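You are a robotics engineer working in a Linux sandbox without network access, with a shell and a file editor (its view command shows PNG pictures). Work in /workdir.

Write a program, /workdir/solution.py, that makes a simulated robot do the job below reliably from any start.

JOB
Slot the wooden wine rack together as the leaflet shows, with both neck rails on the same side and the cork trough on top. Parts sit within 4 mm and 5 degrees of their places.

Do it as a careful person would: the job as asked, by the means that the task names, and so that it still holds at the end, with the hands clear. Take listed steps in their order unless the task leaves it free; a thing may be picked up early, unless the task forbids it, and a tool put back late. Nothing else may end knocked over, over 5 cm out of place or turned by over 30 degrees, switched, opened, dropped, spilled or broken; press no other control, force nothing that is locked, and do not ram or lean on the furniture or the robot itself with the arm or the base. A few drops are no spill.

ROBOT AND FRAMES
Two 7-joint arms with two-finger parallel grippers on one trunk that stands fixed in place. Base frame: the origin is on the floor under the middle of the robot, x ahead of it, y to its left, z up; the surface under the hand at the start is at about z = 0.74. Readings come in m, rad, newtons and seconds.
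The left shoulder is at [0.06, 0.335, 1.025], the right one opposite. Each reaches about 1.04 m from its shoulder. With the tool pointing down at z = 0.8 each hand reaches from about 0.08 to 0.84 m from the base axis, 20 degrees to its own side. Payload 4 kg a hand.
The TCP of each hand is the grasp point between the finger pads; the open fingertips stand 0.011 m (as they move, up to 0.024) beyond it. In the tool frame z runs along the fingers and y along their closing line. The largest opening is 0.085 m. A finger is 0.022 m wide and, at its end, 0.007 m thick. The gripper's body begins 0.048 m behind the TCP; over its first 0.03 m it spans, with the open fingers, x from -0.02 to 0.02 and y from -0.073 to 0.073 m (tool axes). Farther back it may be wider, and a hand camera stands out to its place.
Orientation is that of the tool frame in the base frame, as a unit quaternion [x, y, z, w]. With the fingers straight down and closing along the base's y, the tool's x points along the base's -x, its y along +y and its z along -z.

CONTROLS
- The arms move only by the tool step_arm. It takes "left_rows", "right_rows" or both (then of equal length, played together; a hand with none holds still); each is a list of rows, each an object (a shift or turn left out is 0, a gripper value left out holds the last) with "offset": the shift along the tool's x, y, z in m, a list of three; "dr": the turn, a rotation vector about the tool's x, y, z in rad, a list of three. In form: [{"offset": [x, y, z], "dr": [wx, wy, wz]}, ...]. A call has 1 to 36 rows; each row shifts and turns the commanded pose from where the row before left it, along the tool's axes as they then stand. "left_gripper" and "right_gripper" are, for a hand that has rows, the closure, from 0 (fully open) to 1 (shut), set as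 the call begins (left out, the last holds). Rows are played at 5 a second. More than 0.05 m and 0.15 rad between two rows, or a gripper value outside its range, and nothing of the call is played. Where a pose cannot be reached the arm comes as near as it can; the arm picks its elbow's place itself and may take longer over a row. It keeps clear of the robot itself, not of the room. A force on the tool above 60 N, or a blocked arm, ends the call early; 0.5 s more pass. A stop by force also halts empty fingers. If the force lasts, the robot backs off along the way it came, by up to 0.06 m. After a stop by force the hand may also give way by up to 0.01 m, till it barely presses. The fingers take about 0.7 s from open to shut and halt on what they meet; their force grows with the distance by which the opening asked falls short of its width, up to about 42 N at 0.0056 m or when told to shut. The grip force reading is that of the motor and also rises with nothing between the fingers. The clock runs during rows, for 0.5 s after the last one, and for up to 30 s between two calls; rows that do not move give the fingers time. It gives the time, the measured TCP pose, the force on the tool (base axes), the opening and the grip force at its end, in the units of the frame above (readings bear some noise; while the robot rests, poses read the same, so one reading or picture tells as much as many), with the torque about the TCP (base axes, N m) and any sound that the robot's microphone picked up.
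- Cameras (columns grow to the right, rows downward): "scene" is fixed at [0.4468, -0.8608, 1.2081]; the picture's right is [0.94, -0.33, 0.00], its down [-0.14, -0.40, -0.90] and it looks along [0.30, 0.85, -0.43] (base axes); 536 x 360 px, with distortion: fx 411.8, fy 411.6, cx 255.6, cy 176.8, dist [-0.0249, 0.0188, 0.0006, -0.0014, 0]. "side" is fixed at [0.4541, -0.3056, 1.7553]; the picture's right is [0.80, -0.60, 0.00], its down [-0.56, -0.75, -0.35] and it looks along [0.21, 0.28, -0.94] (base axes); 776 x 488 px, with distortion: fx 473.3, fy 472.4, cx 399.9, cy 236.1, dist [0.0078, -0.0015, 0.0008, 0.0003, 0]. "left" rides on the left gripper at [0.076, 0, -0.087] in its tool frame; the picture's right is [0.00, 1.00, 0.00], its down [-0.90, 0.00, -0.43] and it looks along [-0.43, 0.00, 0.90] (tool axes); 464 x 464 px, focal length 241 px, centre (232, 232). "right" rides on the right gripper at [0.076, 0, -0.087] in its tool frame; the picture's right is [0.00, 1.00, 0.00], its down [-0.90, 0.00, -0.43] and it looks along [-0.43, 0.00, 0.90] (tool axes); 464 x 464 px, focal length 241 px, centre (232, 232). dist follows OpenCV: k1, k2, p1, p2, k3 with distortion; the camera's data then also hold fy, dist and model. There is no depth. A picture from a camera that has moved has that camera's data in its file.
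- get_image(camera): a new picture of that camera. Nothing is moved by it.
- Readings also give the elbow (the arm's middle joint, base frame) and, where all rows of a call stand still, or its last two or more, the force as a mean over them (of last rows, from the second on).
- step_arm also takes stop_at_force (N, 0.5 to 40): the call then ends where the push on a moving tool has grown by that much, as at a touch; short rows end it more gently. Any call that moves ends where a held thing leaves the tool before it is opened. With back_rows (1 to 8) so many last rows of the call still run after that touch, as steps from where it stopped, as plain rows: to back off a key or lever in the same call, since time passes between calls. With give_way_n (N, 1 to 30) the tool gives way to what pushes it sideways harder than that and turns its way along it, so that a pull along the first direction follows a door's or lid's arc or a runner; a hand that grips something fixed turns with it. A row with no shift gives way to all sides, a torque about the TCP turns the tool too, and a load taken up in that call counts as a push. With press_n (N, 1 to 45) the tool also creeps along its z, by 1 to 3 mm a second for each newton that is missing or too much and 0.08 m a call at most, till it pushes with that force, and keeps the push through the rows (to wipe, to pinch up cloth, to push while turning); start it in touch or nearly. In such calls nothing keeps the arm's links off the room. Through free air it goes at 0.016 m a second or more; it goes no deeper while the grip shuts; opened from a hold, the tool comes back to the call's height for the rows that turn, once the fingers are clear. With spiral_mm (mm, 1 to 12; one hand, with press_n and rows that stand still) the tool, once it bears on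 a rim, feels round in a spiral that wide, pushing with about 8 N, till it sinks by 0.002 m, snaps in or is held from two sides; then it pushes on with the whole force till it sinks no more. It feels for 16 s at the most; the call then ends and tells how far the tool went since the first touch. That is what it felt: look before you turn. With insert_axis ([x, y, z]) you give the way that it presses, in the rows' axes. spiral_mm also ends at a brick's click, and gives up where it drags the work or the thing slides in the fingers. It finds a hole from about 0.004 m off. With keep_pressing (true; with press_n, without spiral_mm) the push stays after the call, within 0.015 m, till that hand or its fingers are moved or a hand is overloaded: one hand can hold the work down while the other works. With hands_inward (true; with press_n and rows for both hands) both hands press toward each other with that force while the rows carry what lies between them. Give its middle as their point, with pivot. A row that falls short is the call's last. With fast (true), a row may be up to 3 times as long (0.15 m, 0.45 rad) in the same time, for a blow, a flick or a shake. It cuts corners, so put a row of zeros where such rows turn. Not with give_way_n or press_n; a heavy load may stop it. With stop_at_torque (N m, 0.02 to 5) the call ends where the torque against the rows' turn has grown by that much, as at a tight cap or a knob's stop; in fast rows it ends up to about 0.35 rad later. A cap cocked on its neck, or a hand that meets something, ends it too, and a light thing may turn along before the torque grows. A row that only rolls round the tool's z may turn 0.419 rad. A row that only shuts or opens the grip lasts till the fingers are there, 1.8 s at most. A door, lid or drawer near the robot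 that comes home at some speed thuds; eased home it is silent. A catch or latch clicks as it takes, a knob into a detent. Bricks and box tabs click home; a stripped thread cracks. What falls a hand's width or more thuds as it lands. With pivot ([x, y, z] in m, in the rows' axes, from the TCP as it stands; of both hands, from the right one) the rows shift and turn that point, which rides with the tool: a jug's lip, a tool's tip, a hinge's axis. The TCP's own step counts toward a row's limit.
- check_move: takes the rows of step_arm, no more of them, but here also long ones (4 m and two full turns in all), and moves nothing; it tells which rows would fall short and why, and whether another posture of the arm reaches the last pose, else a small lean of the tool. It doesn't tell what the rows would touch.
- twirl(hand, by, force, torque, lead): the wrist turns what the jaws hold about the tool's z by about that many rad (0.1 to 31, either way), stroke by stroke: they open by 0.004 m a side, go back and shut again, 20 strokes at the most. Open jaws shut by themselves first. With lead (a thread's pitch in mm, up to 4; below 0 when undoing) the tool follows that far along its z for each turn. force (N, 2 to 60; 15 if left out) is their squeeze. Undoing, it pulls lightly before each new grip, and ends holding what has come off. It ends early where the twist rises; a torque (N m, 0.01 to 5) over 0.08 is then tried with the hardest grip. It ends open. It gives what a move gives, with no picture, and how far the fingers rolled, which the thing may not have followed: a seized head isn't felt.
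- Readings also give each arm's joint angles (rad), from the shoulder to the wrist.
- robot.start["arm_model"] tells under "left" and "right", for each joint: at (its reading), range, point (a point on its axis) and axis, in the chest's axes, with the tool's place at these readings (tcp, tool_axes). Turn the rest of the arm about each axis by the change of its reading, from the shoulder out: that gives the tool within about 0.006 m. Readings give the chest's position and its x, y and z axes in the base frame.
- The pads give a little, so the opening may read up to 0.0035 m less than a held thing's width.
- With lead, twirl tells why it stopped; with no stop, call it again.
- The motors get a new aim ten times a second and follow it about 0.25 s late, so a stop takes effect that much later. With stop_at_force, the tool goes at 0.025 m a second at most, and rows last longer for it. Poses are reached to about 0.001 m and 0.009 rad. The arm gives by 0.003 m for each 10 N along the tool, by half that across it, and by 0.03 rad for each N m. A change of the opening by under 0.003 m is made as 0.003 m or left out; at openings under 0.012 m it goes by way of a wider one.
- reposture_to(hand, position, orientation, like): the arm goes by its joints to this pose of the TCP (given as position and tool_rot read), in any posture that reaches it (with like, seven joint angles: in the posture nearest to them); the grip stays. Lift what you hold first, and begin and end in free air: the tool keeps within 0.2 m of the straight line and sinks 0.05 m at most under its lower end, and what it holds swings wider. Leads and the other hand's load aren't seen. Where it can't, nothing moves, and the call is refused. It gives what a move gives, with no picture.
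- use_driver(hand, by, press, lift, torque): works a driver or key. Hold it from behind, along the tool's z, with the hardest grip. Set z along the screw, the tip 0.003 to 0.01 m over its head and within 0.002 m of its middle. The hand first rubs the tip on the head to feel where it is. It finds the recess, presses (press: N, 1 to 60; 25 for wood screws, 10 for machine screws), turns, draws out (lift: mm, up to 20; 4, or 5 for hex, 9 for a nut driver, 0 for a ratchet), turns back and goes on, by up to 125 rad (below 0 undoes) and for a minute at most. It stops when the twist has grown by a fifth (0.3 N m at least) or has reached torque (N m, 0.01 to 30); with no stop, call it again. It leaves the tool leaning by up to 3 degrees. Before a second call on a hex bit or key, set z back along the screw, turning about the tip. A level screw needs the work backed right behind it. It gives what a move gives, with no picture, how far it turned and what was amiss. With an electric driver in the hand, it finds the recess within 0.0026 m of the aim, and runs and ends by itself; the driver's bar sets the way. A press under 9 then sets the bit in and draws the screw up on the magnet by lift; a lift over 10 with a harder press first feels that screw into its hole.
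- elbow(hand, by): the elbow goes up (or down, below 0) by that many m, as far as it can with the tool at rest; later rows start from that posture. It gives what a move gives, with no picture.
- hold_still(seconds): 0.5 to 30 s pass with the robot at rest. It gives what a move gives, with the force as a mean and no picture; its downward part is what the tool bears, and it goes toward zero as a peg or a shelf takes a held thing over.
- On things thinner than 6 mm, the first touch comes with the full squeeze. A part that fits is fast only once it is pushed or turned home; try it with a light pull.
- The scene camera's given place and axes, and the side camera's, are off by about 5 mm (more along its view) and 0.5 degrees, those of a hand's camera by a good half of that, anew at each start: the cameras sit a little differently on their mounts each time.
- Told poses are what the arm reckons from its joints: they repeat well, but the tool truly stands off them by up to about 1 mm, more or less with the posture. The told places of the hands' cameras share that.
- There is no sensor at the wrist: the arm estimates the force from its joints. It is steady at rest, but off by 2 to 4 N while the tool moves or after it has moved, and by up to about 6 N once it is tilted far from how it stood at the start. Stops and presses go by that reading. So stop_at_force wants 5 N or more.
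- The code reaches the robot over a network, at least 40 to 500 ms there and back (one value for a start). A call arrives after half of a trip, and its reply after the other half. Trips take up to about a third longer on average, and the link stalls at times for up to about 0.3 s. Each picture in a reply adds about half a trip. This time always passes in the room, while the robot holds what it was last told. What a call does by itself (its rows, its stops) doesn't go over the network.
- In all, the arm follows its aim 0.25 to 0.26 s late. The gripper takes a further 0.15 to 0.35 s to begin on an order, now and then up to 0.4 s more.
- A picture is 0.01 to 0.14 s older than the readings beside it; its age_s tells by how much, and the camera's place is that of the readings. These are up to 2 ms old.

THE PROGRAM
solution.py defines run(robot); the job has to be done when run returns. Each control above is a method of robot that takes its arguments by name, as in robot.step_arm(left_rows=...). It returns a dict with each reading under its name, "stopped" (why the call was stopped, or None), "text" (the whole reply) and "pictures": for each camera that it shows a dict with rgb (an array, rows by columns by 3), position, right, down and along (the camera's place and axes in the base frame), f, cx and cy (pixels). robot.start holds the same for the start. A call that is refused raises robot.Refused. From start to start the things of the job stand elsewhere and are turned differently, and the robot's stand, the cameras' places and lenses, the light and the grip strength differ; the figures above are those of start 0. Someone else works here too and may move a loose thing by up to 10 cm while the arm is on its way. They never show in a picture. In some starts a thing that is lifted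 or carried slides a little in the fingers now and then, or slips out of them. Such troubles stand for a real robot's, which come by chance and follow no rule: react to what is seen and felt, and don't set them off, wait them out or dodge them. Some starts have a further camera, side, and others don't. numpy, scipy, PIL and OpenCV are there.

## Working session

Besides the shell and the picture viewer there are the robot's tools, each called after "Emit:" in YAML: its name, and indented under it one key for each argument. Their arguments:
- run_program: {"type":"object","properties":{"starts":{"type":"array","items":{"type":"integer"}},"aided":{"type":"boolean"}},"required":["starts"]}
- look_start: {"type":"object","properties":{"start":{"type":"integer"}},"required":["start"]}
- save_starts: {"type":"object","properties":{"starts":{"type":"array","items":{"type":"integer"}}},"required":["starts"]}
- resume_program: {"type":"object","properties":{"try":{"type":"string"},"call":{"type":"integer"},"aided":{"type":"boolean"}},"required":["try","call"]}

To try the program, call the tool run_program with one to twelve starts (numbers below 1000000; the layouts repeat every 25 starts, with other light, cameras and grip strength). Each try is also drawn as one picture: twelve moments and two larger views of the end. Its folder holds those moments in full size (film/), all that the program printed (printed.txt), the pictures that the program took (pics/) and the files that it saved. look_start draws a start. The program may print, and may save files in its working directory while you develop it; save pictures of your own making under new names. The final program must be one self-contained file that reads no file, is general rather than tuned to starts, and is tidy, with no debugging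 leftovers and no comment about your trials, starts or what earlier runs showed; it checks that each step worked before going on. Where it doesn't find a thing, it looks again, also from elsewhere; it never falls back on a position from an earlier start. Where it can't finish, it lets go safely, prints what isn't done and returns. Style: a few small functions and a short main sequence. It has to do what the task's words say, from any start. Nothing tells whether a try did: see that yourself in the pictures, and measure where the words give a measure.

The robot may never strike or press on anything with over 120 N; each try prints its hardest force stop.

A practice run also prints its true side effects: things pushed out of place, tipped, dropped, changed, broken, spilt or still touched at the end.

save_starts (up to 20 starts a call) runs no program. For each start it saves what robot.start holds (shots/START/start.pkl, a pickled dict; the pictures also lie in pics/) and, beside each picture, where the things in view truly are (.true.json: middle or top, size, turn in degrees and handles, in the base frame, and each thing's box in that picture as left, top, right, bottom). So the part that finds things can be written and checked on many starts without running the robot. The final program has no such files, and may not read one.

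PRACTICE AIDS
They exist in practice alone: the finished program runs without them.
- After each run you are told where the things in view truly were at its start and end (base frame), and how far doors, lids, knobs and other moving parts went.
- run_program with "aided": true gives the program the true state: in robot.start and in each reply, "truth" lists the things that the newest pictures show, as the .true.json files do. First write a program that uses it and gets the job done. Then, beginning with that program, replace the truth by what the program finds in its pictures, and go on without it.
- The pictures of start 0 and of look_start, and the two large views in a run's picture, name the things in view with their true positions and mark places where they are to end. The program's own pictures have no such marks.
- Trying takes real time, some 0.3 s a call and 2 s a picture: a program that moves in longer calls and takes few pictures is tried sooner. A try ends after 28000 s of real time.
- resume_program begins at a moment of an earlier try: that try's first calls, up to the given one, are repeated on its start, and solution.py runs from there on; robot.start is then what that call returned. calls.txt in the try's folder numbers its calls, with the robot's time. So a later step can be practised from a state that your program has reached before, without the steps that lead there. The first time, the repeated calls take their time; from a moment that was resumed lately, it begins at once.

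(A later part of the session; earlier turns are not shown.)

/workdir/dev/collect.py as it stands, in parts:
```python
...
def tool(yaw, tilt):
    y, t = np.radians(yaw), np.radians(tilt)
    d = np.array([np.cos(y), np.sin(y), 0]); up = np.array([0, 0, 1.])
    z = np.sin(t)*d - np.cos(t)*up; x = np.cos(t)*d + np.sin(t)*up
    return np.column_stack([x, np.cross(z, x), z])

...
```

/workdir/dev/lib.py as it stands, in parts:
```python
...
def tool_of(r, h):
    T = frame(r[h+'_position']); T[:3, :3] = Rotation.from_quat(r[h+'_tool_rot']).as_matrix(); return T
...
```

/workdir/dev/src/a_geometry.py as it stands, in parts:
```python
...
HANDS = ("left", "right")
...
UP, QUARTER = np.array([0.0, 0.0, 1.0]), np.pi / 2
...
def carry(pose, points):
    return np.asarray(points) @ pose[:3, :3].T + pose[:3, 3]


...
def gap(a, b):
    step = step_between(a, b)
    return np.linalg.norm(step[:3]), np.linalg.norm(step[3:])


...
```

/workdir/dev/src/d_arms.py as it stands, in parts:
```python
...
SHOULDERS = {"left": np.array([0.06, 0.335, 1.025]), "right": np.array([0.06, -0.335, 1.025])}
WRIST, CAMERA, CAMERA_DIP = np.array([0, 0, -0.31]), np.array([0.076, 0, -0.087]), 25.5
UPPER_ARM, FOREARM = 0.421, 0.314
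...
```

```bash
cd /workdir; cat dev/src/c_search.py dev/src/d_arms.py
```

```text
# ------------------------------------------------------------------ searching for parts

RANDOM = np.random.default_rng(0)
RESTING = [0.01, 0.01, 0.0003, 0.001, 0.001, 0.05]
ANY_WAY = spread(0.01, 0.1)


def edge_field(view, known):
    """Each pixel's edge direction, as the cosine and sine of twice its angle, where nothing known explains it."""
    smooth = cv2.GaussianBlur(np.log(view.image) / 16, (0, 0), 0.7)
    field = ((cv2.Sobel(smooth, -1, 0, 1) - 1j * cv2.Sobel(smooth, -1, 1, 0)) ** 2).sum(2)
    field /= np.abs(field) + 0.04 ** 2
    grid = np.mgrid[2:field.shape[0]:4, 2:field.shape[1]:4].T.swapaxes(0, 1)[..., ::-1]
    rays = np.c_[(grid.reshape(-1, 2) - view.centre) / view.focal, np.ones(grid.size // 2)]
    free = view.sees(carry(view.pose, 0.2 * rays)).reshape(grid.shape[:2])
    free = cv2.resize(cv2.erode(free.astype(np.float32), None), field.shape[::-1])
    for part in known:
        _, pixels, normals = view.edges_of(part, known)
        strokes = pixels[:, None] + np.array([[-1.5], [1.5]]) * normals[:, None, ::-1] * (-1, 1)
        cv2.polylines(free, np.round(strokes).astype(np.int32), False, 0, 3)
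    return np.dstack([field.real * free, field.imag * free]).astype(np.float32)


def edge_scores(view, field, shape, poses):
    """How well the shape's edges follow the picture's, in each of the poses."""
    pick = shape.landmarks
    points, tangents, outward = (a[pick].T.astype(np.float32) for a in (shape.points, shape.tangents, shape.outward))
    local = (inverse(view.pose) @ poses).astype(np.float32)
    turns, places = np.ascontiguousarray(local[:, :3, :3].swapaxes(0, 1)), local[:, :3, 3].T[..., None]
    x, y, z = turns @ points + places
    dx, dy, dz = turns @ tangents
    eye = -(turns * places).sum(0)
    facing = eye @ outward - (points * outward).sum(0) > -0.5 * z
    z = np.maximum(z, 0.01)
    x, y = x / z, y / z
    dx, dy = dx - x * dz, dy - y * dz
    focal, (column, row) = np.float32(view.focal), view.centre.astype(np.float32)
    found = cv2.remap(field, focal * x + column, focal * y + row, cv2.INTER_NEAREST)
    along = found[..., 0] * (dx * dx - dy * dy) + found[..., 1] * 2 * dx * dy
    return (facing * along / (dx * dx + dy * dy + 0.02)).sum(1)


def jiggled(poses, sizes):
    steps = RANDOM.normal(size=(len(poses), 6)) * sizes
    return poses @ frames(steps[:, :3], Rotation.from_rotvec(steps[:, 3:]))


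def likely_poses(views, known, shape, poses, freedom):
    """Lets the best of the guessed poses climb towards the pictures' edges, ever more sharply."""
    plain = [edge_field(view, known) for view in views]
    sizes = np.r_[np.ones(3), 1 / np.hypot(np.roll(shape.high, 1), np.roll(shape.high, 2))] * freedom

    def scores(poses):
        return np.concatenate([sum(edge_scores(view, field, shape, poses[i:i + 1000]) for view, field in zip(views, fields))
                               for i in range(0, len(poses), 1000)])

    for blur, keep, rounds in (3.0, 3000, 12), (2.0, 1000, 25), (1.2, 300, 40):
        fields = [cv2.GaussianBlur(field, (0, 0), blur) - cv2.GaussianBlur(field, (0, 0), 4 * blur) for field in plain]
        best = scores(poses)
        order = np.argsort(-best)[:keep]
        poses, best = poses[order], best[order]
        for _ in range(rounds):
            tried = jiggled(poses, 0.001 * blur * sizes)
            new = scores(tried)
            poses[new > best], best = tried[new > best], np.maximum(best, new)
    return poses[np.argsort(-best)]


def alike(a, b, shift, turn):
    """Whether two poses of a part are about the same; every part looks the same turned end for end."""
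    return np.linalg.norm(a[:3, 3] - b[:3, 3]) < shift and min(gap(a, b)[1], gap(a, b @ HALF_TURN)[1]) < turn


def overlap(part, other):
    return other.shape.holds(carry(inverse(other.pose) @ part.pose, part.shape.points - 0.003 * part.shape.outward)).sum() > 5


def upright_guesses(shape, low, high, count):
    """Random poses in which the shape stands on the board, between two corners."""
    places = np.c_[RANDOM.uniform(low, high, (count, 2)), np.full(count, BOARD_Z - shape.low[2])]
    return frames(places, Rotation.from_euler("z", RANDOM.uniform(0, np.pi, (count, 1))))


def fallen_guesses(part, reach, count):
    """Random poses in which a part may have come to rest, most of them near its last place."""
    def mixed(*choices):
        draws = np.array([mean + size * RANDOM.normal(size=count) for mean, size in choices])
        return draws[RANDOM.integers(len(choices), size=count), np.arange(count)]

    yaw = heading(part.pose) + mixed((0, 0.05), (0, 0.2), (0, 2))
    pitch = mixed((0, 0), (0, 0.02), (0, 0.25))
    roll = mixed((0, 0), (0, 0.6), (0, 2), (QUARTER, 0.2), (-QUARTER, 0.2))
    turns = Rotation.from_euler("ZYX", np.c_[yaw, pitch, roll])
    lowest = np.abs(turns.as_matrix()[:, 2]) @ part.shape.high
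    height = BOARD_Z + lowest + mixed((0, 0), (0, 0), (0.003, 0.009), (0.003, 0.009), (0.06, 0.06))
    places = part.centre[:2] + mixed((0.4 * reach, 0), (reach, 0))[:, None] * RANDOM.normal(size=(count, 2))
    return frames(np.c_[places, height], turns)


def evidence(views, part, others):
    share, points = agreement(views, part, others)
    return (share - 0.4) * np.sqrt(points)


def find(views, known, kind, guesses, how):
    """The pose of a part of this kind that best explains the edges left over by the known things."""
    candidates, seen = [], []
    for pose in likely_poses(views, known, SHAPES[kind], guesses, np.array(how) > 0.005):
        part = Part(kind, pose)
        if len(candidates) < 6 and not any(alike(pose, other, 0.006, 0.12) for other in seen):
            seen.append(pose)
            if not any(overlap(part, other) for other in known):
                fit(views, [([part], how)], known, reaches=(5, 4, 3, 2.5))
                candidates.append(part)
    return max(candidates, key=lambda part: evidence(views, part, known), default=None)


# ------------------------------------------------------------------ the arms

SHOULDERS = {"left": np.array([0.06, 0.335, 1.025]), "right": np.array([0.06, -0.335, 1.025])}
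WRIST, CAMERA, CAMERA_DIP = np.array([0, 0, -0.31]), np.array([0.076, 0, -0.087]), 25.5
UPPER_ARM, FOREARM = 0.421, 0.314


def reach_margin(hand, tool):
    """How far the wrist is from where the arm is stretched, folded up, or its elbow behind the shoulder."""
    wrist = carry(tool, WRIST) - SHOULDERS[hand]
    reach = np.linalg.norm(wrist)
    return min(UPPER_ARM + FOREARM - 0.01 - reach, reach - 0.31, wrist[0] - 0.12,
               np.linalg.norm(wrist - UPPER_ARM * UP) - FOREARM - 0.02)


def poses_along(start, path, stride):
    poses = [start]
    for goal in path:
        origin = poses[-1]
        shift, turn = gap(origin, goal)
        count = max(1, int(np.ceil(max(shift, 0.3 * turn) / stride - 1e-6)))
        poses += [between(origin, goal, (i + 1) / count) for i in range(count)]
    return poses


def rows_through(poses):
    steps = [step_between(a, b) for a, b in zip(poses, poses[1:])]
    return [{"offset": step[:3].tolist(), "dr": step[3:].tolist()} for step in steps]


class Arms:
    """The robot's two hands, their commanded poses and their cameras."""

    def __init__(self, robot):
        self.robot, self.reading = robot, robot.start
        self.aims = {hand: self.pose(hand) for hand in HANDS}
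        self.mounts = {hand: Unknown(np.eye(4), spread(0.003, 0.006)) for hand in HANDS}

    def pose(self, hand):
        return frame(self.reading[hand + "_position"], Rotation.from_quat(self.reading[hand + "_tool_rot"]).as_rotvec())

    def opening(self, hand):
        return self.reading[hand + "_opening"]

    def move(self, hand, path, stride=0.04, opening=None, force=None):
        """Goes through the poses of the path, stride a row; tells whether the tool got to its end."""
        poses = poses_along(self.aims[hand], path, stride)
        options = {} if force is None else {"stop_at_force": force}
        if opening is not None:
            options[hand + "_gripper"] = float(np.clip(1 - opening / FULL_OPENING, 0, 1))
        for first in range(0, len(poses) - 1, 35):
            leg = poses[first:first + 36]
            self.reading = self.robot.step_arm(**{hand + "_rows": rows_through(leg + leg[-1:])}, **options)
            shift, turn = gap(leg[-1], self.pose(hand))
            if self.reading["stopped"] or shift > 0.006 or turn > 0.04:
                self.aims[hand] = self.pose(hand)
                return False
            self.aims[hand] = between(leg[-1], self.pose(hand), 0.25)
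        return True

    def grip(self, hand, opening):
        closure = float(np.clip(1 - opening / FULL_OPENING, 0, 1))
        self.reading = self.robot.step_arm(**{hand + "_rows": [{}], hand + "_gripper": closure})

    def look(self, hand):
        picture = self.robot.get_image(camera=hand)["pictures"][hand]
        hands = [(hand_solid(self.opening(h)), self.pose(h) @ HAND_AXES) for h in HANDS]
        return View(picture, self.mounts[hand], hands)


# ------------------------------------------------------------------ keeping clear

def hand_points(opening):
    """Points on the gripper, the wrist and the camera, in the tool frame."""
    housing = CAMERA + np.array(list(itertools.product((-0.02, 0.02), (-0.025, 0, 0.025), (-0.03, 0.01))))
    return np.vstack([carry(HAND_AXES, hand_solid(opening).edge_points(0.008)[0]), housing])


def clearance(points, poses, parts):
    """How near the points, carried to each of the poses, come to the parts or the table."""
    swept = np.vstack([carry(pose, points) for pose in poses])
    return min([swept[:, 2].min() - TABLE_Z] + [part.shape.distance(carry(inverse(part.pose), swept)).min() for part in parts])


def hands_apart(a, b):
    """The room between two hands at these tool poses, each taken as a thick rod with a camera on it."""
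    rod = np.vstack([np.outer(np.linspace(0.1, 1, 8), WRIST), CAMERA * (0.6, 1, 1)])
    return cKDTree(carry(a, rod)).query(carry(b, rod))[0].min() - 0.13


def looking_at(target, yaw, tilt, distance):
    """The tool pose that shows the target in the free, upper part of its camera's picture."""
    tool = tool_pose((0, 0, 0), yaw, tilt)
    dip = np.radians(CAMERA_DIP - 20)
    return shifted(tool, target - carry(tool, CAMERA + distance * np.array([-np.sin(dip), 0, np.cos(dip)])))
```

```bash
cd /workdir; cat dev/src/e_task.py dev/src/z_dev.py dev/build.py
```

```text
# ------------------------------------------------------------------ the job

RAIL_Z, SIDE_Z, TIER, TROUGH_Z = 0.023, 0.085, 0.124, 0.269
STEPS = [(kind, level((x, y, z), yaw)) for lift in (0, TIER) for kind, x, y, z, yaw in (
    ("neck rail", RAIL_AT, 0, RAIL_Z + lift, QUARTER), ("belly rail", -RAIL_AT, 0, RAIL_Z + lift, QUARTER),
    ("side", 0, -SIDE_AT, SIDE_Z + lift, 0), ("side", 0, SIDE_AT, SIDE_Z + lift, 0))]
STEPS.append(("trough", level((0, 0, TROUGH_Z), QUARTER)))
RACK_YAW = np.radians(60)
GRIP_DEPTH = {"plinth": -0.004, "neck rail": 0.017, "belly rail": 0.017, "side": 0.022, "trough": -0.003}
IN_HAND = [0.005, 0.001, 0.005, 0.01, 0.1, 0.01]


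class Setback(Exception):
    """A step that didn't work out."""


def width_of(part):
    return 0.050 if part.kind == "trough" else THICK


def grasps(part):
    """Tool poses, in the part's frame, that take it from above over its middle, each with a cost."""
    for y in (-SIDE_AT, SIDE_AT) if part.kind == "plinth" else (0,):
        for yaw, tilt, less in itertools.product((0, 180), (30, 35, 40, 45, 50), (0, 0.004, 0.008, 0.012)):
            point = (0, y, part.shape.high[2] - GRIP_DEPTH[part.kind] + less)
            yield tool_pose(point, yaw, tilt), abs(tilt - 35) * 0.0003 + 1.5 * less


class Job:
    def __init__(self, robot):
        self.arms = Arms(robot)
        self.parts, self.fixtures, self.rack = [], [], []

    def around(self, *parts):
        return [other for other in self.parts + self.fixtures if other not in parts]

    # -------- moving about

    def travel(self, hand, goal, opening=None, load=None):
        """Up, across and down to the goal, high enough for the hand and its load to clear everything."""
        start = self.arms.aims[hand]
        points = hand_points(max(opening or 0, self.arms.opening(hand)))
        if load:
            points = np.vstack([points, carry(inverse(start), load.points[::3])])
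        things = [thing for thing in self.parts + self.fixtures if thing is not load]
        for height in max(start[2, 3], goal[2, 3]) + np.arange(0, 0.4, 0.015):
            over = [raised(pose, height - pose[2, 3]) for pose in (start, goal)]
            if clearance(points, [raised(pose, -0.012) for pose in poses_along(over[0], over[1:], 0.02)], things) > 0.008:
                break
        path = [pose for pose, end in zip(over, (start, goal)) if gap(pose, end)[0] > 0.001] + [goal]
        if load or path[0] is not over[0]:
            arrived = self.arms.move(hand, path, 0.03 if load else 0.04, opening)
        else:
            arrived = self.arms.move(hand, path[:1]) and self.arms.move(hand, path[1:], opening=opening)
        if not arrived:
            raise Setback(f"the {hand} hand didn't get there: {self.arms.reading['stopped']}")

    def lookout(self, hand, target, facing, avoid):
        """A pose from which the hand sees the target, about along facing, clear of the other hand's poses."""
        points = hand_points(FULL_OPENING)
        options = itertools.product(range(-60, 61, 10), (50, 44, 38, 32), (0.28, 0.32, 0.36, 0.42))
        for turn, tilt, distance in sorted(options, key=lambda o: -np.cos(np.radians(o[0])) * (o[1] - 5) / o[2]):
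            pose = looking_at(target, facing + turn, tilt, distance)
            if (reach_margin(hand, pose) > 0.02 and (hand == "right" or facing + turn > -35)
                    and all(hands_apart(pose, other) > 0.04 for other in avoid)
                    and clearance(points, [pose], self.around()) > 0.03):
                return pose
        return self.rest_pose(hand)

    def rest_pose(self, hand):
        return tool_pose((0.58, 0.32 if hand == "left" else -0.42, 1.10), 0, 20)

    # -------- finding things

    def survey(self):
        arms, views = self.arms, []
        for hand in HANDS:
            way = np.sign(arms.reading[hand + "_joint angles"][6]) * (-1 if hand == "left" else 1)
            start = raised(arms.aims[hand], 1.08 - arms.aims[hand][2, 3])
            arms.move(hand, [start @ frame(turn=(0, 0, way * QUARTER * k)) for k in (1, 2)], 0.044)
        for hand, stops in (("left", [((0.60, 0.15, 1.10), 0, 25), ((0.68, 0.10, 0.95), -35, 45), ((0.66, 0.22, 0.95), 35, 15), ((0.56, 0.24, 0.98), -10, 45)]),
                            ("right", [((0.60, -0.30, 1.10), 0, 25), ((0.66, -0.36, 0.98), -45, 25), ((0.66, -0.26, 0.98), 60, 45), ((0.60, -0.22, 0.98), 10, 45)])):
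            for stop in stops:
                arms.move(hand, [tool_pose(*stop)])
                views.append(arms.look(hand))
        self.parts, self.board = TRUTH(self.arms.robot)
        cameras = [view.wobble for view in views] + list(arms.mounts.values())
        fit(views, [([part], ANY_WAY if part.kind == "trough" else [0.003, 0.003, 0.001, 0.003, 0.003, 0.02]) for part in self.parts],
            reaches=(8, 6, 4, 2.5), cameras=cameras)
        self.fixtures = [self.board]
        for part in self.parts:
            if part.kind[-4:] in ("rail", "side"):
                holder = Part(part.kind[-4:] + " holder", part.pose)
                holder.pose = level((*part.centre[:2], BOARD_Z + holder.shape.high[2]), heading(part.pose))
                self.fixtures.append(holder)
        LOG("survey", self.parts, views, self.around())

    def confirm(self, views, part, how=ANY_WAY, widest=(8, 6, 4, 2.5)):
        start, results = part.pose, []
        for reaches in (3, 2.5), widest:
            part.pose = start
            fit(views, [([part], how)], self.around(part), reaches)
            results.append((agreement(views, part, self.around(part))[0], part.pose))
            LOG("confirm", [part], views, self.around())
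            if results[-1][0] > 0.8:
                break
        share, part.pose = max(results, key=lambda result: result[0])
        return share > 0.55

    # -------- handling

    def plan(self, part, target):
        """The hand, the grasp and the way round of the target that are easiest to reach."""
        points, options = hand_points(width_of(part) + 0.012), []
        body = points[points[:, 2] < -0.04]
        for hand, (grasp, cost), goal in itertools.product(HANDS, grasps(part), (target, target @ HALF_TURN)):
            ends = [part.pose @ grasp, goal @ grasp]
            margin = min(reach_margin(hand, raised(pose, lift)) for pose in ends for lift in (0, 0.05))
            if margin > 0 and gap(*ends)[1] < 2:
                room = min(clearance(points, ends[:1], self.around(part)), clearance(body, ends[:1], [part]))
                if room > 0.001:
                    options.append((min(margin, 0.04) + 4 * min(room, 0.004) - cost, hand, grasp, goal))
        if not options:
            raise Setback(f"the {part.kind} is out of reach")
        return max(options, key=lambda option: option[0])[1:]

    def pick(self, hand, part, grasp):
        arms = self.arms
        if not self.confirm([arms.look(hand)], part, spread(0.003, 0.01)):
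            raise Setback(f"the {part.kind} isn't where it was")
        arms.move(hand, [raised(part.pose @ grasp, 0.035)], 0.02)
        if not arms.move(hand, [part.pose @ grasp], 0.005, force=10):
            raise Setback(f"the fingers met something over the {part.kind}")
        arms.grip(hand, 0)
        if abs(arms.opening(hand) - width_of(part)) > 0.004:
            raise Setback(f"the {part.kind} isn't in the fingers")

    def set_plinth(self):
        arms = self.arms
        plinth = next(part for part in self.parts if part.kind == "plinth")
        self.rack = [plinth]
        self.spot = plinth.centre
        target = level((*carry(self.board.pose, (-0.018, 0.002, 0))[:2], plinth.centre[2]), RACK_YAW)
        hand, grasp, goal = self.plan(plinth, target)
        arms.move(OTHER[hand], [self.rest_pose(OTHER[hand])])
        self.travel(hand, raised(plinth.pose @ grasp, 0.07), THICK + 0.012)
        self.pick(hand, plinth, grasp)
        held = inverse(plinth.pose) @ arms.aims[hand]
        centred = shifted(plinth.pose, target[:3, 3] - plinth.centre)
        slide = [plinth.pose, centred] + poses_along(centred, [goal], 0.03)[1:]
        arms.move(hand, [raised(pose @ held, 0.004) for pose in slide], 0.012)
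        arms.move(hand, [goal @ held], 0.002)
        arms.grip(hand, THICK + 0.012)
        plinth.pose = target
        arms.move(hand, [raised(arms.aims[hand], 0.12)])
        if not self.confirm([arms.look(hand)], plinth, RESTING, (12, 8, 6, 4, 2.5)):
            raise Setback("the plinth isn't where it was put")

    def measure(self, hand, part, held):
        """Fits the held part and the rack to both cameras' pictures; gives the part's pose in the tool."""
        views = [self.arms.look(h) for h in (hand, OTHER[hand])]
        part.pose = self.arms.pose(hand) @ held
        fit(views, [([part], IN_HAND), (self.rack, RESTING)], self.around(), (10, 6, 4, 2.5), [views[1].wobble])
        LOG("measure", [part] + self.rack, views, self.around(), held=step_between(held, inverse(self.arms.pose(hand)) @ part.pose))
        if agreement(views, part, self.around(part))[0] < 0.55:
            raise Setback(f"the {part.kind} isn't seen in the hand")
        return inverse(self.arms.pose(hand)) @ part.pose

    def add(self, kind, place):
        arms, plinth = self.arms, self.rack[0]
        part = min((p for p in self.parts if p.kind == kind and p not in self.rack), key=lambda p: gap(p.pose, plinth.pose)[0])
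        hand, grasp, goal = self.plan(part, plinth.pose @ place)
        self.spot = (part.centre + plinth.centre) / 2
        place = inverse(plinth.pose) @ goal
        engaged = TROUGH_DEPTH if kind == "trough" else 2 * SLOT_DEPTH
        facing = np.degrees(RACK_YAW) - (0 if hand == "left" else 90)
        busy = poses_along(raised(part.pose @ grasp, 0.1), [raised(goal @ grasp, 0.06), goal @ grasp], 0.04)
        if min(hands_apart(arms.aims[OTHER[hand]], pose) for pose in poses_along(arms.aims[hand], busy[:1], 0.04)) < 0.02:
            self.travel(OTHER[hand], self.rest_pose(OTHER[hand]))
        self.travel(hand, raised(part.pose @ grasp, 0.07), width_of(part) + 0.012)
        self.travel(OTHER[hand], self.lookout(OTHER[hand], goal[:3, 3] + 0.015 * UP, facing, busy), FULL_OPENING)
        self.pick(hand, part, grasp)
        held = inverse(arms.pose(hand)) @ part.pose
        self.travel(hand, raised(goal, engaged + 0.022) @ inverse(held), load=part)
        held = self.measure(hand, part, held)
        for attempt in range(4):
            arms.move(hand, [raised(plinth.pose @ place, h) @ inverse(held) for h in (engaged + 0.018, engaged + 0.004)], 0.005)
            held = self.measure(hand, part, held)
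            LOG("above", [], [], [], off=step_between(plinth.pose @ place, part.pose))
            arms.move(hand, [raised(plinth.pose @ place, h) @ inverse(held) for h in (engaged + 0.001, -0.0005)], 0.002, force=12)
            held = self.measure(hand, part, held)
            LOG("down", [], [], [], off=step_between(plinth.pose @ place, part.pose))
            if gap(plinth.pose @ place, part.pose)[0] < 0.003:
                break
            arms.move(hand, [raised(arms.aims[hand], engaged + 0.015)], 0.01)
        else:
            raise Setback(f"the {kind} doesn't go in")
        arms.grip(hand, width_of(part) + 0.012)
        arms.move(hand, [raised(arms.aims[hand], 0.06)], 0.02)
        views = [arms.look(h) for h in (hand, OTHER[hand])]
        fit(views, [([part], spread(0.003, 0.03)), (self.rack, RESTING)], self.around(), (4, 3, 2.5), [views[1].wobble])
        LOG("seated", [part] + self.rack, views, self.around(), off=step_between(plinth.pose @ place, part.pose))
        self.rack.append(part)


def run(robot):
    job = Job(robot)
    try:
        job.survey()
        job.set_plinth()
        for kind, place in STEPS:
            job.add(kind, place)
    except Setback as setback:
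        print("Not done:", setback)
        arms = job.arms
        spot = job.spot
        for hand in HANDS:
            arms.look(hand)
        for hand in HANDS:
            arms.move(hand, [raised(arms.aims[hand], max(0.01, 1.12 - arms.aims[hand][2, 3])), job.rest_pose(hand)])
        robot.get_image(camera="scene")
        for hand, stops in (("left", [(0, 20, 0.42), (-35, 45, 0.36), (35, 35, 0.36)]), ("right", [(0, 20, 0.42), (50, 45, 0.36), (-30, 35, 0.36)])):
            for stop in stops:
                pose = looking_at(np.r_[spot[:2], 0.78], *stop)
                arms.move(hand, [raised(pose, max(0, 1.09 - pose[2, 3]))], opening=None if arms.opening(hand) > 0.005 else 0.085)
                arms.look(hand)
            arms.move(hand, [job.rest_pose(hand)])


# ---- dev only
import pickle, time, traceback
_calls, _out, _truth = [], [], {}
def _p(T):
    e = Rotation.from_matrix(T[:3, :3]).as_euler('ZYX', degrees=True)
    return '[%.1f %.1f %.1f|%.1f %.1f %.1f]' % (*(T[:3, 3]*1e3), *e)
def LOG(tag, parts=(), views=(), others=(), **kw):
    s = '#%d %s' % (len(_calls), tag)
    for p in parts[:10 if tag == 'survey' else 2]:
        s += ' %s %s' % (p.kind, _p(p.pose))
        if len(views): s += ' ' + '/'.join('%.2f(%d)' % agreement(v, p, others) for v in ([[v] for v in views] if len(views) < 3 else [views]))
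    for k, v in kw.items():
        s += ' %s=%s' % (k, np.round(v*1e3, 1).tolist() if isinstance(v, np.ndarray) else v)
    _out.append(s)
def TRUTH(robot):
    parts, board = [], None
    for t in _truth.values():
        k = {'rack plinth': 'plinth', 'rack side': 'side', 'cork trough': 'trough'}.get(t['name'], t['name'])
        if k in SHAPES and not any(np.linalg.norm(p.centre-t['centre']) < .02 for p in parts):
            parts.append(Part(k, level(t['centre'], np.radians(t['yaw']+(90 if k == 'plinth' else 0)))))
    r = min([p for p in parts if p.kind == 'neck rail'], key=lambda p: p.centre[1])
    return parts, Part('board', level((*carry(r.pose, (0.01, -0.175, 0))[:2], 0.7445), heading(r.pose)))
class _Spy:
    def __init__(self, robot): self._r = robot; self.start = robot.start; self.Refused = robot.Refused
    def __getattr__(self, name):
        def call(**kw):
            try: r = getattr(self._r, name)(**kw)
            except self._r.Refused as e:
                _calls.append((name, kw, {'refused': str(e)})); _out.append('REFUSED %s %s' % (name, e)); raise
            _calls.append((name, kw, {k: ({c: {a: b for a, b in p.items() if a != 'rgb'} for c, p in v.items()} if k == 'pictures' else v) for k, v in r.items()}))
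            for t in r.get('truth') or []: _truth[(t['name'], tuple(t['centre']))] = t
            if 'left_position' in r:
                h = 'left' if 'left_rows' in kw or kw.get('hand') == 'left' else 'right'
                T = frame(r[h+'_position'], Rotation.from_quat(r[h+'_tool_rot']).as_rotvec())
                extra = [l for l in r['text'].split('\n') if not l.startswith(('time', 'left_', 'right_', 'chest', 'left joints', 'right joints'))]
                _out.append('  %d t%.0f %s %s n%d %s F%s o%.1f g%.0f e%s %s' % (len(_calls), r['time'], name[:4], h[0], len(kw.get(h+'_rows', [])), _p(T), r[h+'_wrist_force'], r[h+'_opening']*1e3, r[h+'_finger_force'], np.round(r[h+'_elbow'], 2).tolist(), ' '.join(extra)[:200]))
            return r
        return call
_run = run
def run(robot):
    t = time.time()
    try: _run(_Spy(robot))
    except Exception: _out.append(traceback.format_exc()); print(traceback.format_exc()[-600:])
    if type(robot).__name__ != 'Replay':
        open('log.txt', 'w').write('\n'.join(_out)+'\n')
        pickle.dump(({k: v for k, v in robot.start.items() if k != 'pictures'}, _calls), open('calls.pkl', 'wb'))
    print('real', round(time.time()-t), 'cpu', round(time.process_time()))
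import glob, sys, re
dev = len(sys.argv) > 1
s = ''.join(open(f).read() for f in sorted(glob.glob('/workdir/dev/src/[a-y]_*.py')))
if dev: s += open('/workdir/dev/src/z_dev.py').read()
else: s = re.sub(r'(?m)^ *LOG\(.*\n', '', s)
open('/workdir/solution.py', 'w').write(s); compile(s, 'solution.py', 'exec'); print(len(s.split('\n')), 'lines')
```

```bash
cd /workdir; cat dev/lib.py dev/replay.py dev/t5.py dev/exp.py; cat /tmp/dry.py; ls runs/010_start3 runs/010_start3/pics | head -30
```

```text
import glob, pickle, json, time, os, sys
for _f in sorted(glob.glob('/workdir/dev/src/[a-y]_*.py')):
    exec(compile(open(_f).read(), _f, 'exec'))
np.set_printoptions(precision=2, suppress=True, linewidth=170)
def tool_of(r, h):
    T = frame(r[h+'_position']); T[:3, :3] = Rotation.from_quat(r[h+'_tool_rot']).as_matrix(); return T
def load_views(path):
    L = pickle.load(open(path, 'rb'))
    mounts = {h: Unknown(np.eye(4), spread(0.003, 0.006)) for h in HANDS}
    views = []
    for h, r, s in L:
        hands = [(hand_solid(s[k+'_opening']), tool_of(s, k) @ HAND_AXES) for k in HANDS]
        v = View(r['pictures'][h], mounts[h], hands); v.rgb = r['pictures'][h]['rgb']; v.hand = h; views.append(v)
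    return views, mounts
def true_parts(start):
    th = {}
    for f in glob.glob(f'/workdir/shots/{start%25}/pics/*.true.json'):
        for t in json.load(open(f))['things']: th[(t['name'], tuple(t['centre']))] = t
    out = []
    for t in sorted(th.values(), key=lambda t: t['centre'][1]):
        k = {'rack plinth': 'plinth', 'rack side': 'side', 'cork trough': 'trough'}.get(t['name'], t['name'])
        if k in SHAPES: out.append(Part(k, level(t['centre'], np.radians(t['yaw']+(90 if k == 'plinth' else 0)))))
    return out
def draw(v, parts, s=2, hide=None):
    rgb = np.clip(np.sqrt(v.image)-40, 0, 255)
    im = cv2.resize((255*(rgb[:, :, ::-1]/255)**0.8).astype('u1'), None, fx=s, fy=s, interpolation=cv2.INTER_CUBIC)
    for p in parts:
        _, px, n = v.edges_of(p, list({*parts, *(hide or [])}))
        if not len(px): continue
        o, st = v.steps_near(px, n, 2.5); ok = ((np.abs(o) < 1) & (st > np.maximum(.05, .4*st[:, :1]))).any(1)
        for q, k in zip(px, ok):
            cv2.circle(im, tuple(np.round(((q+0.5)*s-0.5)*16).astype(int).tolist()), 14, (0, 255, 0) if k else (0, 0, 255), -1, cv2.LINE_AA, 4)
    return im
def sheet(ims, cols, path='/tmp/a.png'):
    ims = list(ims)
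    while len(ims) % cols: ims.append(ims[0]*0)
    cv2.imwrite(path, np.vstack([np.hstack(ims[i:i+cols]) for i in range(0, len(ims), cols)]))
def pstr(T):
    e = Rotation.from_matrix(T[:3, :3]).as_euler('ZYX', degrees=True)
    return '[%.1f %.1f %.1f | yaw %.2f pitch %.2f roll %.2f]' % (*(T[:3, 3]*1e3), *e)
def load_run(name):
    """start dict and calls of a run, with the pictures' rgb put back"""
    d = sorted(glob.glob(f'/workdir/runs/{name}*'))[0]
    start, calls = pickle.load(open(d+'/calls.pkl', 'rb'))
    files = [f for f in sorted(glob.glob(d+'/pics/*.png')) if not os.path.basename(f).startswith('000_')]
    shots = [(c, p) for n, kw, r in calls for c, p in r.get('pictures', {}).items()]
    files = files[len(files)-len(shots):]
    for f, (c, p) in zip(files, shots):
        assert f.endswith(c+'.png'), (f, c)
        p['rgb'] = cv2.imread(f)[:, :, ::-1].copy(); p['file'] = f
    return start, calls
def run_views(name):
    start, calls = load_run(name); s = start; out = {}
    mounts = {h: Unknown(np.eye(4), spread(0.003, 0.006)) for h in HANDS}
    for i, (n, kw, r) in enumerate(calls):
        if 'left_position' in r: s = r
        for h, p in r.get('pictures', {}).items():
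            if h in HANDS:
                v = View(p, mounts[h], [(hand_solid(s[k+'_opening']), tool_of(s, k) @ HAND_AXES) for k in HANDS])
                v.rgb, v.hand, v.reading = p['rgb'], h, s; out[i+1] = v
    return out, mounts
def true_board(start):
    r = min([p for p in true_parts(start) if p.kind == 'neck rail'], key=lambda p: p.centre[1])
    return Part('board', level((*carry(r.pose, (0.01, -0.175, 0))[:2], 0.7445), heading(r.pose)))
    for f in glob.glob(f'/workdir/shots/{start%25}/pics/*.true.json'):
        for t in json.load(open(f))['things']:
            if t['name'] == 'blue work board': return Part('board', level((*t['centre'][:2], 0.7445), np.radians(t['yaw']+90)))
def surveyed(st):
    views,mounts=load_views(glob.glob(f'/workdir/runs/00[45]_start{st}/log.pkl')[0]); parts=true_parts(st)
    fit(views,[([p],ANY_WAY if p.kind=='trough' else [0.003, 0.003, 0.001, 0.003, 0.003, 0.02]) for p in parts],reaches=(8,6,4,2.5),cameras=[v.wobble for v in views]+list(mounts.values()))
    return views,mounts,parts
def crop(v, parts, at, half=70, s=4, hide=None):
    c=np.clip(v.project(np.array([at]))[0],half,464-half).astype(int)
    return draw(v,parts,s,hide)[(c[1]-half)*s:(c[1]+half)*s,(c[0]-half)*s:(c[0]+half)*s]
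exec(open('/workdir/dev/lib.py').read())
class Stop(BaseException): pass
class Replay:
    class Refused(Exception): pass
    def __init__(self, name):
        self.start, self.calls = load_run(name); self.i = 0
    def __getattr__(self, name):
        def call(**kw):
            if self.i >= len(self.calls): raise Stop('end')
            n, k, r = self.calls[self.i]; self.i += 1
            if n != name or (n == 'get_image' and k != kw): raise Stop(f'diverged at {self.i}: {name} vs {n}')
            if 'refused' in r: raise self.Refused(r['refused'])
            return r
        return call
def replay(name, hook=None, current=False, until=10**9):
    d = sorted(glob.glob(f'/workdir/runs/{name}*'))[0]
    src = ''.join(open(f).read() for f in sorted(glob.glob('/workdir/dev/src/*.py'))) if current else open(d+'/solution.py').read()
    G = {}; exec(compile(src, 'sol', 'exec'), G); log = G['LOG']
    def LOG(tag, parts=(), views=(), others=(), **kw):
        log(tag, parts, views, others, **kw)
        if hook: hook(tag, len(G['_calls']), parts, views, others)
        if len(G['_calls']) >= until: raise Stop('until')
    G['LOG'] = LOG
    J = G['Job']; init = J.__init__
    def keep(self, *a): G['job'] = self; init(self, *a)
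    J.__init__ = keep
    try: G['run'](Replay(name))
    except Stop as e: print('stop:', e)
    return G
# finder test on the look-around views after a drop
exec(open('/workdir/dev/replay.py').read())
CASES={'010_start1':('belly rail',(.722,.376,.762)),'010_start9':('neck rail',(.675,.101,.767)),'010_start5':('belly rail',(.693,.28,.779)),'010_start15':('side',(.669,-.206,.805))}
def case(name):
    f=f'/tmp/case_{name}.pkl'
    if not os.path.exists(f):
        G=replay(name); job=G['job']
        pickle.dump(([(p.kind,p.pose,p in job.rack) for p in job.parts+job.fixtures],{h:m.pose for h,m in job.arms.mounts.items()}),open(f,'wb'))
    P,M=pickle.load(open(f,'rb')); V,m=run_views(name)
    for h in m: m[h].pose=M[h]
    return [V[k] for k in sorted(V)[-6:]],[Part(k,p) for k,p,_ in P]
if __name__=='__main__':
  ims=[]
  for name,(kind,true) in CASES.items():
    views,parts=case(name); lost=min([p for p in parts if p.kind==kind],key=lambda p:np.linalg.norm(p.centre-true)); known=[p for p in parts if p is not lost]
    for rep in range(2):
        t=time.time(); p=find(views,known,kind,fallen_guesses(lost,0.07,200000),ANY_WAY)
        print(name,pstr(p.pose),'err',np.round((p.centre-true)*1e3,1),'%.2f(%d)'%agreement(views,p,known),'%.0fs'%(time.time()-t),flush=True)
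# usage: exp.py snippet.py  -> solution.py = sources + snippet (defines run) + dev wrapper
import sys,glob
src=''.join(open(f).read() for f in sorted(glob.glob('/workdir/dev/src/[a-y]_*.py')))
open('/workdir/solution.py','w').write(src+'\n\n'+open(sys.argv[1]).read()+open('/workdir/dev/src/z_dev.py').read())
exec(open('/workdir/dev/lib.py').read())
class R: pass
for st in map(int, sys.argv[1:]):
    r=R(); r.start=pickle.load(open(f'/workdir/shots/{st}/start.pkl','rb'))
    job=Job(r); job.parts=true_parts(st); job.board=true_board(st); job.fixtures=[job.board]
    pl=next(p for p in job.parts if p.kind=='plinth'); job.rack=[pl]
    print(st,'board',pstr(job.board.pose), len(job.parts))
    pl.pose=level((*carry(job.board.pose, (-0.018, 0.002, 0))[:2], pl.centre[2]), RACK_YAW)
    for kind,place in STEPS:
        part=min((p for p in job.parts if p.kind == kind and p not in job.rack), key=lambda p: gap(p.pose, pl.pose)[0])
        hand,grasp,goal=job.plan(part,pl.pose@place)
        facing = np.degrees(RACK_YAW) - (0 if hand == "left" else 90)
        busy = poses_along(raised(part.pose @ grasp, 0.1), [raised(goal @ grasp, 0.06), goal @ grasp], 0.04)
        lo=job.lookout(OTHER[hand], goal[:3, 3] + 0.015 * UP, facing, busy)
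        print('  %-10s %-5s'%(kind,hand), pstr(goal@grasp)[:46], 'm%.3f'%reach_margin(hand,goal@grasp),'| look',pstr(lo)[:46], 'd%.2f'%np.linalg.norm(carry(lo,CAMERA)-goal[:3,3]), np.round(carry(lo,WRIST),2))
        part.pose=goal; job.rack.append(part)
runs/010_start3:
pics
printed.txt
solution.py

runs/010_start3/pics:
000_left.json
000_left.png
000_right.json
000_right.png
000_scene.json
000_scene.png
000_side.json
000_side.png
006_left.json
006_left.png
008_left.json
008_left.png
011_left.json
011_left.png
013_left.json
013_left.png
016_right.json
016_right.png
018_right.json
018_right.png
021_right.json
021_right.png
023_right.json
023_right.png
```

View /workdir/start0/pics/000_side.png

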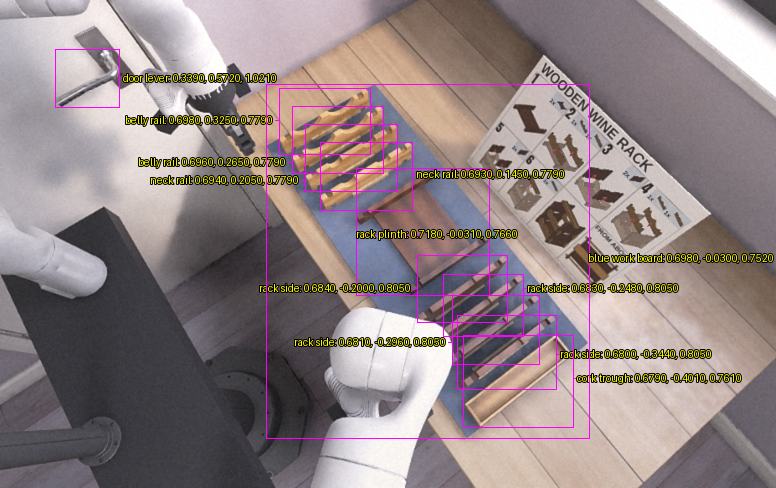

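View /workdir/start0/pics/000_scene.png

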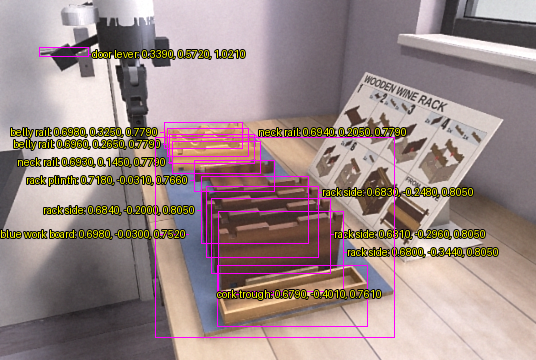

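```bash
cd /workdir; cat > /tmp/post.py <<'EOF'
exec(open('/workdir/dev/lib.py').read())
def natural(hand, tool):
    w = carry(tool, WRIST) - SHOULDERS[hand]; d=np.linalg.norm(w); er=w/d
    n=np.cross(UP,er); n/=np.linalg.norm(n); eu=np.cross(er,n)
    a=(UPPER_ARM**2-FOREARM**2+d*d)/(2*d); el=a*er+np.sqrt(max(UPPER_ARM**2-a*a,0))*eu
    f=(w-el)/np.linalg.norm(w-el); u=np.cross(n,f)
    R=np.column_stack([u,n,f]).T@tool[:3,:3]
    return Rotation.from_matrix(R).as_euler('ZYZ'),(er,eu,n),d
for name in sys.argv[1:]:
    start,calls=pickle.load(open(f'/workdir/runs/{name}/calls.pkl','rb'))
    last={}
    for i,(n,kw,r) in enumerate(calls):
        for h in HANDS:
            if h+'_rows' in kw and 'left_position' in r:
                T=tool_of(r,h)
                if h in last and gap(last[h],T)[0]<0.08: continue
                last[h]=T; e,(er,eu,nn),d=natural(h,T); el=np.array(r[h+'_elbow'])-SHOULDERS[h]
                print(i+1,h[0],np.round(T[:3,3],2),'hd%4.0f tilt%3.0f'%(np.degrees(np.arctan2(T[1,0],T[0,0])),np.degrees(np.arccos(-T[2,2]))),'d%.2f'%d,'swiv%4.0f'%np.degrees(np.arctan2(el@nn,el@eu)),'nat',np.round(e,1),'j',np.round(r[h+'_joint angles'],1),'ey %.2f'%r[h+'_elbow'][1])
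EOF
python3 /tmp/post.py 009_start7 | head -70; ls runs/010_start2 runs/010_start16 runs/010_start3
```

```text
1 l [0.52 0.15 1.08] hd   0 tilt  0 d0.62 swiv  -4 nat [-0.   1.5  2.8] j [ 0.5  0.5  0.1  1.2 -0.1  1.5 -0.3] ey 0.25
2 r [ 0.54 -0.31  1.08] hd  -0 tilt  0 d0.61 swiv -11 nat [-0.   1.5 -3.1] j [-0.2  0.4 -0.4  1.2  0.2  1.5 -0.2] ey -0.37
5 l [0.68 0.1  0.95] hd -35 tilt 45 d0.48 swiv  17 nat [-1.3  0.3 -1.6] j [-0.1  0.6 -0.5  1.7 -0.1  0.1  0.5] ey 0.36
7 l [0.66 0.22 0.95] hd  35 tilt 15 d0.60 swiv -22 nat [0.2 1.1 2.1] j [ 0.6  0.7  0.6  1.3 -0.2  1.1 -0.7] ey 0.18
9 l [0.56 0.24 0.98] hd -10 tilt 45 d0.34 swiv  -0 nat [2.9 0.1 0.3] j [ 0.2  0.2  0.   2.2  0.  -0.1 -0. ] ey 0.32
13 r [ 0.66 -0.36  0.98] hd -45 tilt 25 d0.56 swiv  -2 nat [-0.4  0.9 -2. ] j [ 0.1  0.6 -0.   1.4  0.4  0.9 -1.1] ey -0.31
15 r [ 0.66 -0.26  0.98] hd  60 tilt 45 d0.53 swiv -60 nat [1.  1.  1.3] j [-0.9  1.  -1.3  1.5  0.4  0.8  0.8] ey -0.61
19 l [0.58 0.32 1.1 ] hd  -0 tilt 20 d0.55 swiv   2 nat [0.  1.1 3.1] j [-0.   0.2 -0.1  1.5  0.   1.1 -0. ] ey 0.34
20 r [ 0.7  -0.05  0.86] hd   0 tilt 40 d0.54 swiv  25 nat [-1.1  0.4 -1.6] j [ 0.9  0.9  0.6  1.6 -0.2  0.2 -0.4] ey -0.08
25 r [ 0.59 -0.09  0.79] hd  54 tilt 40 d0.42 swiv -20 nat [1.9 0.5 0.6] j [-0.1  0.9 -0.4  2.   1.  -0.2 -0.2] ey -0.37
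29 r [ 0.58 -0.1   0.91] hd  60 tilt 40 d0.44 swiv -51 nat [1.2 0.6 1.2] j [-0.6  0.9 -1.2  1.9  1.   0.4  0. ] ey -0.51
31 l [0.67 0.03 0.87] hd   0 tilt 30 d0.56 swiv  -2 nat [0.5 0.6 2.1] j [ 0.6  0.8  0.1  1.4  0.5  0.5 -0.9] ey 0.16
32 r [ 0.62 -0.22  0.89] hd  60 tilt 50 d0.46 swiv -73 nat [1.3 0.9 0.8] j [-0.9  1.3 -1.4  1.8  1.   0.5  0.5] ey -0.66
37 l [ 0.71 -0.07  0.86] hd -30 tilt 30 d0.62 swiv  16 nat [0.  0.5 3.1] j [ 0.4  0.9 -0.3  1.2  0.5  0.6 -0.4] ey 0.20
50 l [0.67 0.15 0.87] hd   0 tilt 30 d0.51 swiv  -1 nat [0.5 0.4 2.3] j [ 0.4  0.7  0.1  1.6  0.4  0.4 -0.7] ey 0.23
52 r [ 0.53 -0.4   0.92] hd  60 tilt 50 d0.45 swiv -86 nat [1.  1.1 0.7] j [-1.4  1.4 -1.6  1.8  0.8  0.9  0.8] ey -0.74
57 l [ 0.62 -0.21  0.85] hd -30 tilt 30 d0.64 swiv  10 nat [0.3 0.6 2.7] j [ 0.8  1.  -0.2  1.   0.5  0.7 -0.6] ey 0.09
70 l [ 0.62 -0.22  1.1 ] hd -30 tilt 29 d0.73 swiv  17 nat [0.2 1.4 2.8] j [ 0.8  1.  -0.2  0.3  0.4  1.4 -0.3] ey 0.09
71 l [0.58 0.32 1.1 ] hd   0 tilt 20 d0.55 swiv   3 nat [0.  1.1 3.1] j [-0.1  0.3 -0.1  1.5  0.1  1.1 -0.1] ey 0.34
72 r [ 0.67 -0.32  0.92] hd  -0 tilt 40 d0.43 swiv   0 nat [-1.   0.  -2.1] j [ 0.   0.5  0.   1.9  0.2  0.  -0.2] ey -0.33
73 l [ 0.6  -0.1   0.95] hd -30 tilt 50 d0.48 swiv -14 nat [1.9 0.2 1.1] j [ 1.   0.6  0.4  1.8  0.7 -0.1 -1. ] ey 0.12
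78 r [ 0.76 -0.2   0.94] hd  60 tilt 41 d0.62 swiv -53 nat [0.8 1.  1.6] j [-0.5  1.1 -1.1  1.1  0.4  0.8  0.8] ey -0.51
91 r [ 0.67 -0.36  0.92] hd   0 tilt 30 d0.49 swiv -11 nat [0.1 0.4 3. ] j [-0.3  0.6 -0.3  1.7  0.4  0.4 -0.2] ey -0.40
93 l [ 0.44 -0.01  0.97] hd -30 tilt 44 d0.35 swiv -15 nat [1.8 0.2 1.1] j [ 1.6  0.3  0.9  2.2  0.6 -0.1 -0.9] ey 0.20
98 r [ 0.58 -0.1   0.94] hd  60 tilt 30 d0.49 swiv -30 nat [0.6 0.6 1.9] j [-0.3  0.7 -0.9  1.7  0.3  0.6  0.5] ey -0.42
111 l [0.67 0.09 0.87] hd  -0 tilt 40 d0.49 swiv -17 nat [1.3 0.4 1.4] j [ 0.8  0.7  0.5  1.7  0.4  0.1 -0.9] ey 0.12
113 r [ 0.62 -0.22  1.01] hd  60 tilt 50 d0.49 swiv -51 nat [1.1 1.  1.2] j [-0.9  0.9 -1.2  1.7  0.1  0.6  1. ] ey -0.58
118 l [ 0.71 -0.07  0.98] hd -30 tilt 41 d0.59 swiv   8 nat [0.1 0.5 3. ] j [ 0.5  0.7 -0.2  1.3  0.3  0.5 -0.2] ey 0.21
131 l [0.67 0.21 0.87] hd   0 tilt 40 d0.44 swiv -12 nat [1.9 0.2 1. ] j [ 0.5  0.7  0.4  1.9  0.3 -0.1 -0.6] ey 0.20
132 r [ 0.54 -0.37  1.01] hd  60 tilt 50 d0.47 swiv -59 nat [1.  1.2 1. ] j [-1.3  0.9 -1.4  1.7  0.1  0.8  1.2] ey -0.66
137 l [ 0.62 -0.21  0.98] hd -30 tilt 41 d0.62 swiv  -0 nat [0.4 0.6 2.5] j [ 0.9  0.8  0.   1.2  0.4  0.6 -0.6] ey 0.11
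150 r [ 0.67 -0.41  0.92] hd   0 tilt 35 d0.47 swiv -10 nat [0.4 0.2 2.6] j [-0.4  0.6 -0.3  1.8  0.3  0.2 -0.1] ey -0.42
151 l [ 0.62 -0.21  1.08] hd -30 tilt 41 d0.66 swiv   2 nat [0.3 0.8 2.7] j [ 0.8  0.7 -0.   0.9  0.3  0.8 -0.5] ey 0.13
152 l [ 0.6  -0.1   1.08] hd -30 tilt 50 d0.53 swiv  -2 nat [0.6 0.3 2.4] j [ 0.8  0.4  0.1  1.6  0.4  0.3 -0.6] ey 0.21
157 r [ 0.75 -0.2   1.06] hd  60 tilt 35 d0.67 swiv -39 nat [0.6 1.3 2. ] j [-0.3  0.9 -0.8  0.8  0.1  1.2  0.9] ey -0.44
171 r [ 0.67 -0.46  0.91] hd   0 tilt 35 d0.47 swiv -13 nat [0.6 0.3 2.3] j [-0.5  0.6 -0.4  1.7  0.2  0.2  0.1] ey -0.45
173 l [ 0.42 -0.04  1.09] hd -20 tilt 44 d0.44 swiv  -2 nat [0.8 0.7 1.9] j [ 1.3  0.1  0.3  1.9  0.8  0.7 -1.2] ey 0.28
runs/010_start16:
calls.pkl
calls.txt
film
film.png
log.txt
pics
printed.txt
solution.py

runs/010_start2:
calls.pkl
calls.txt
film
film.png
log.txt
pics
printed.txt
solution.py

runs/010_start3:
pics
printed.txt
solution.py
```

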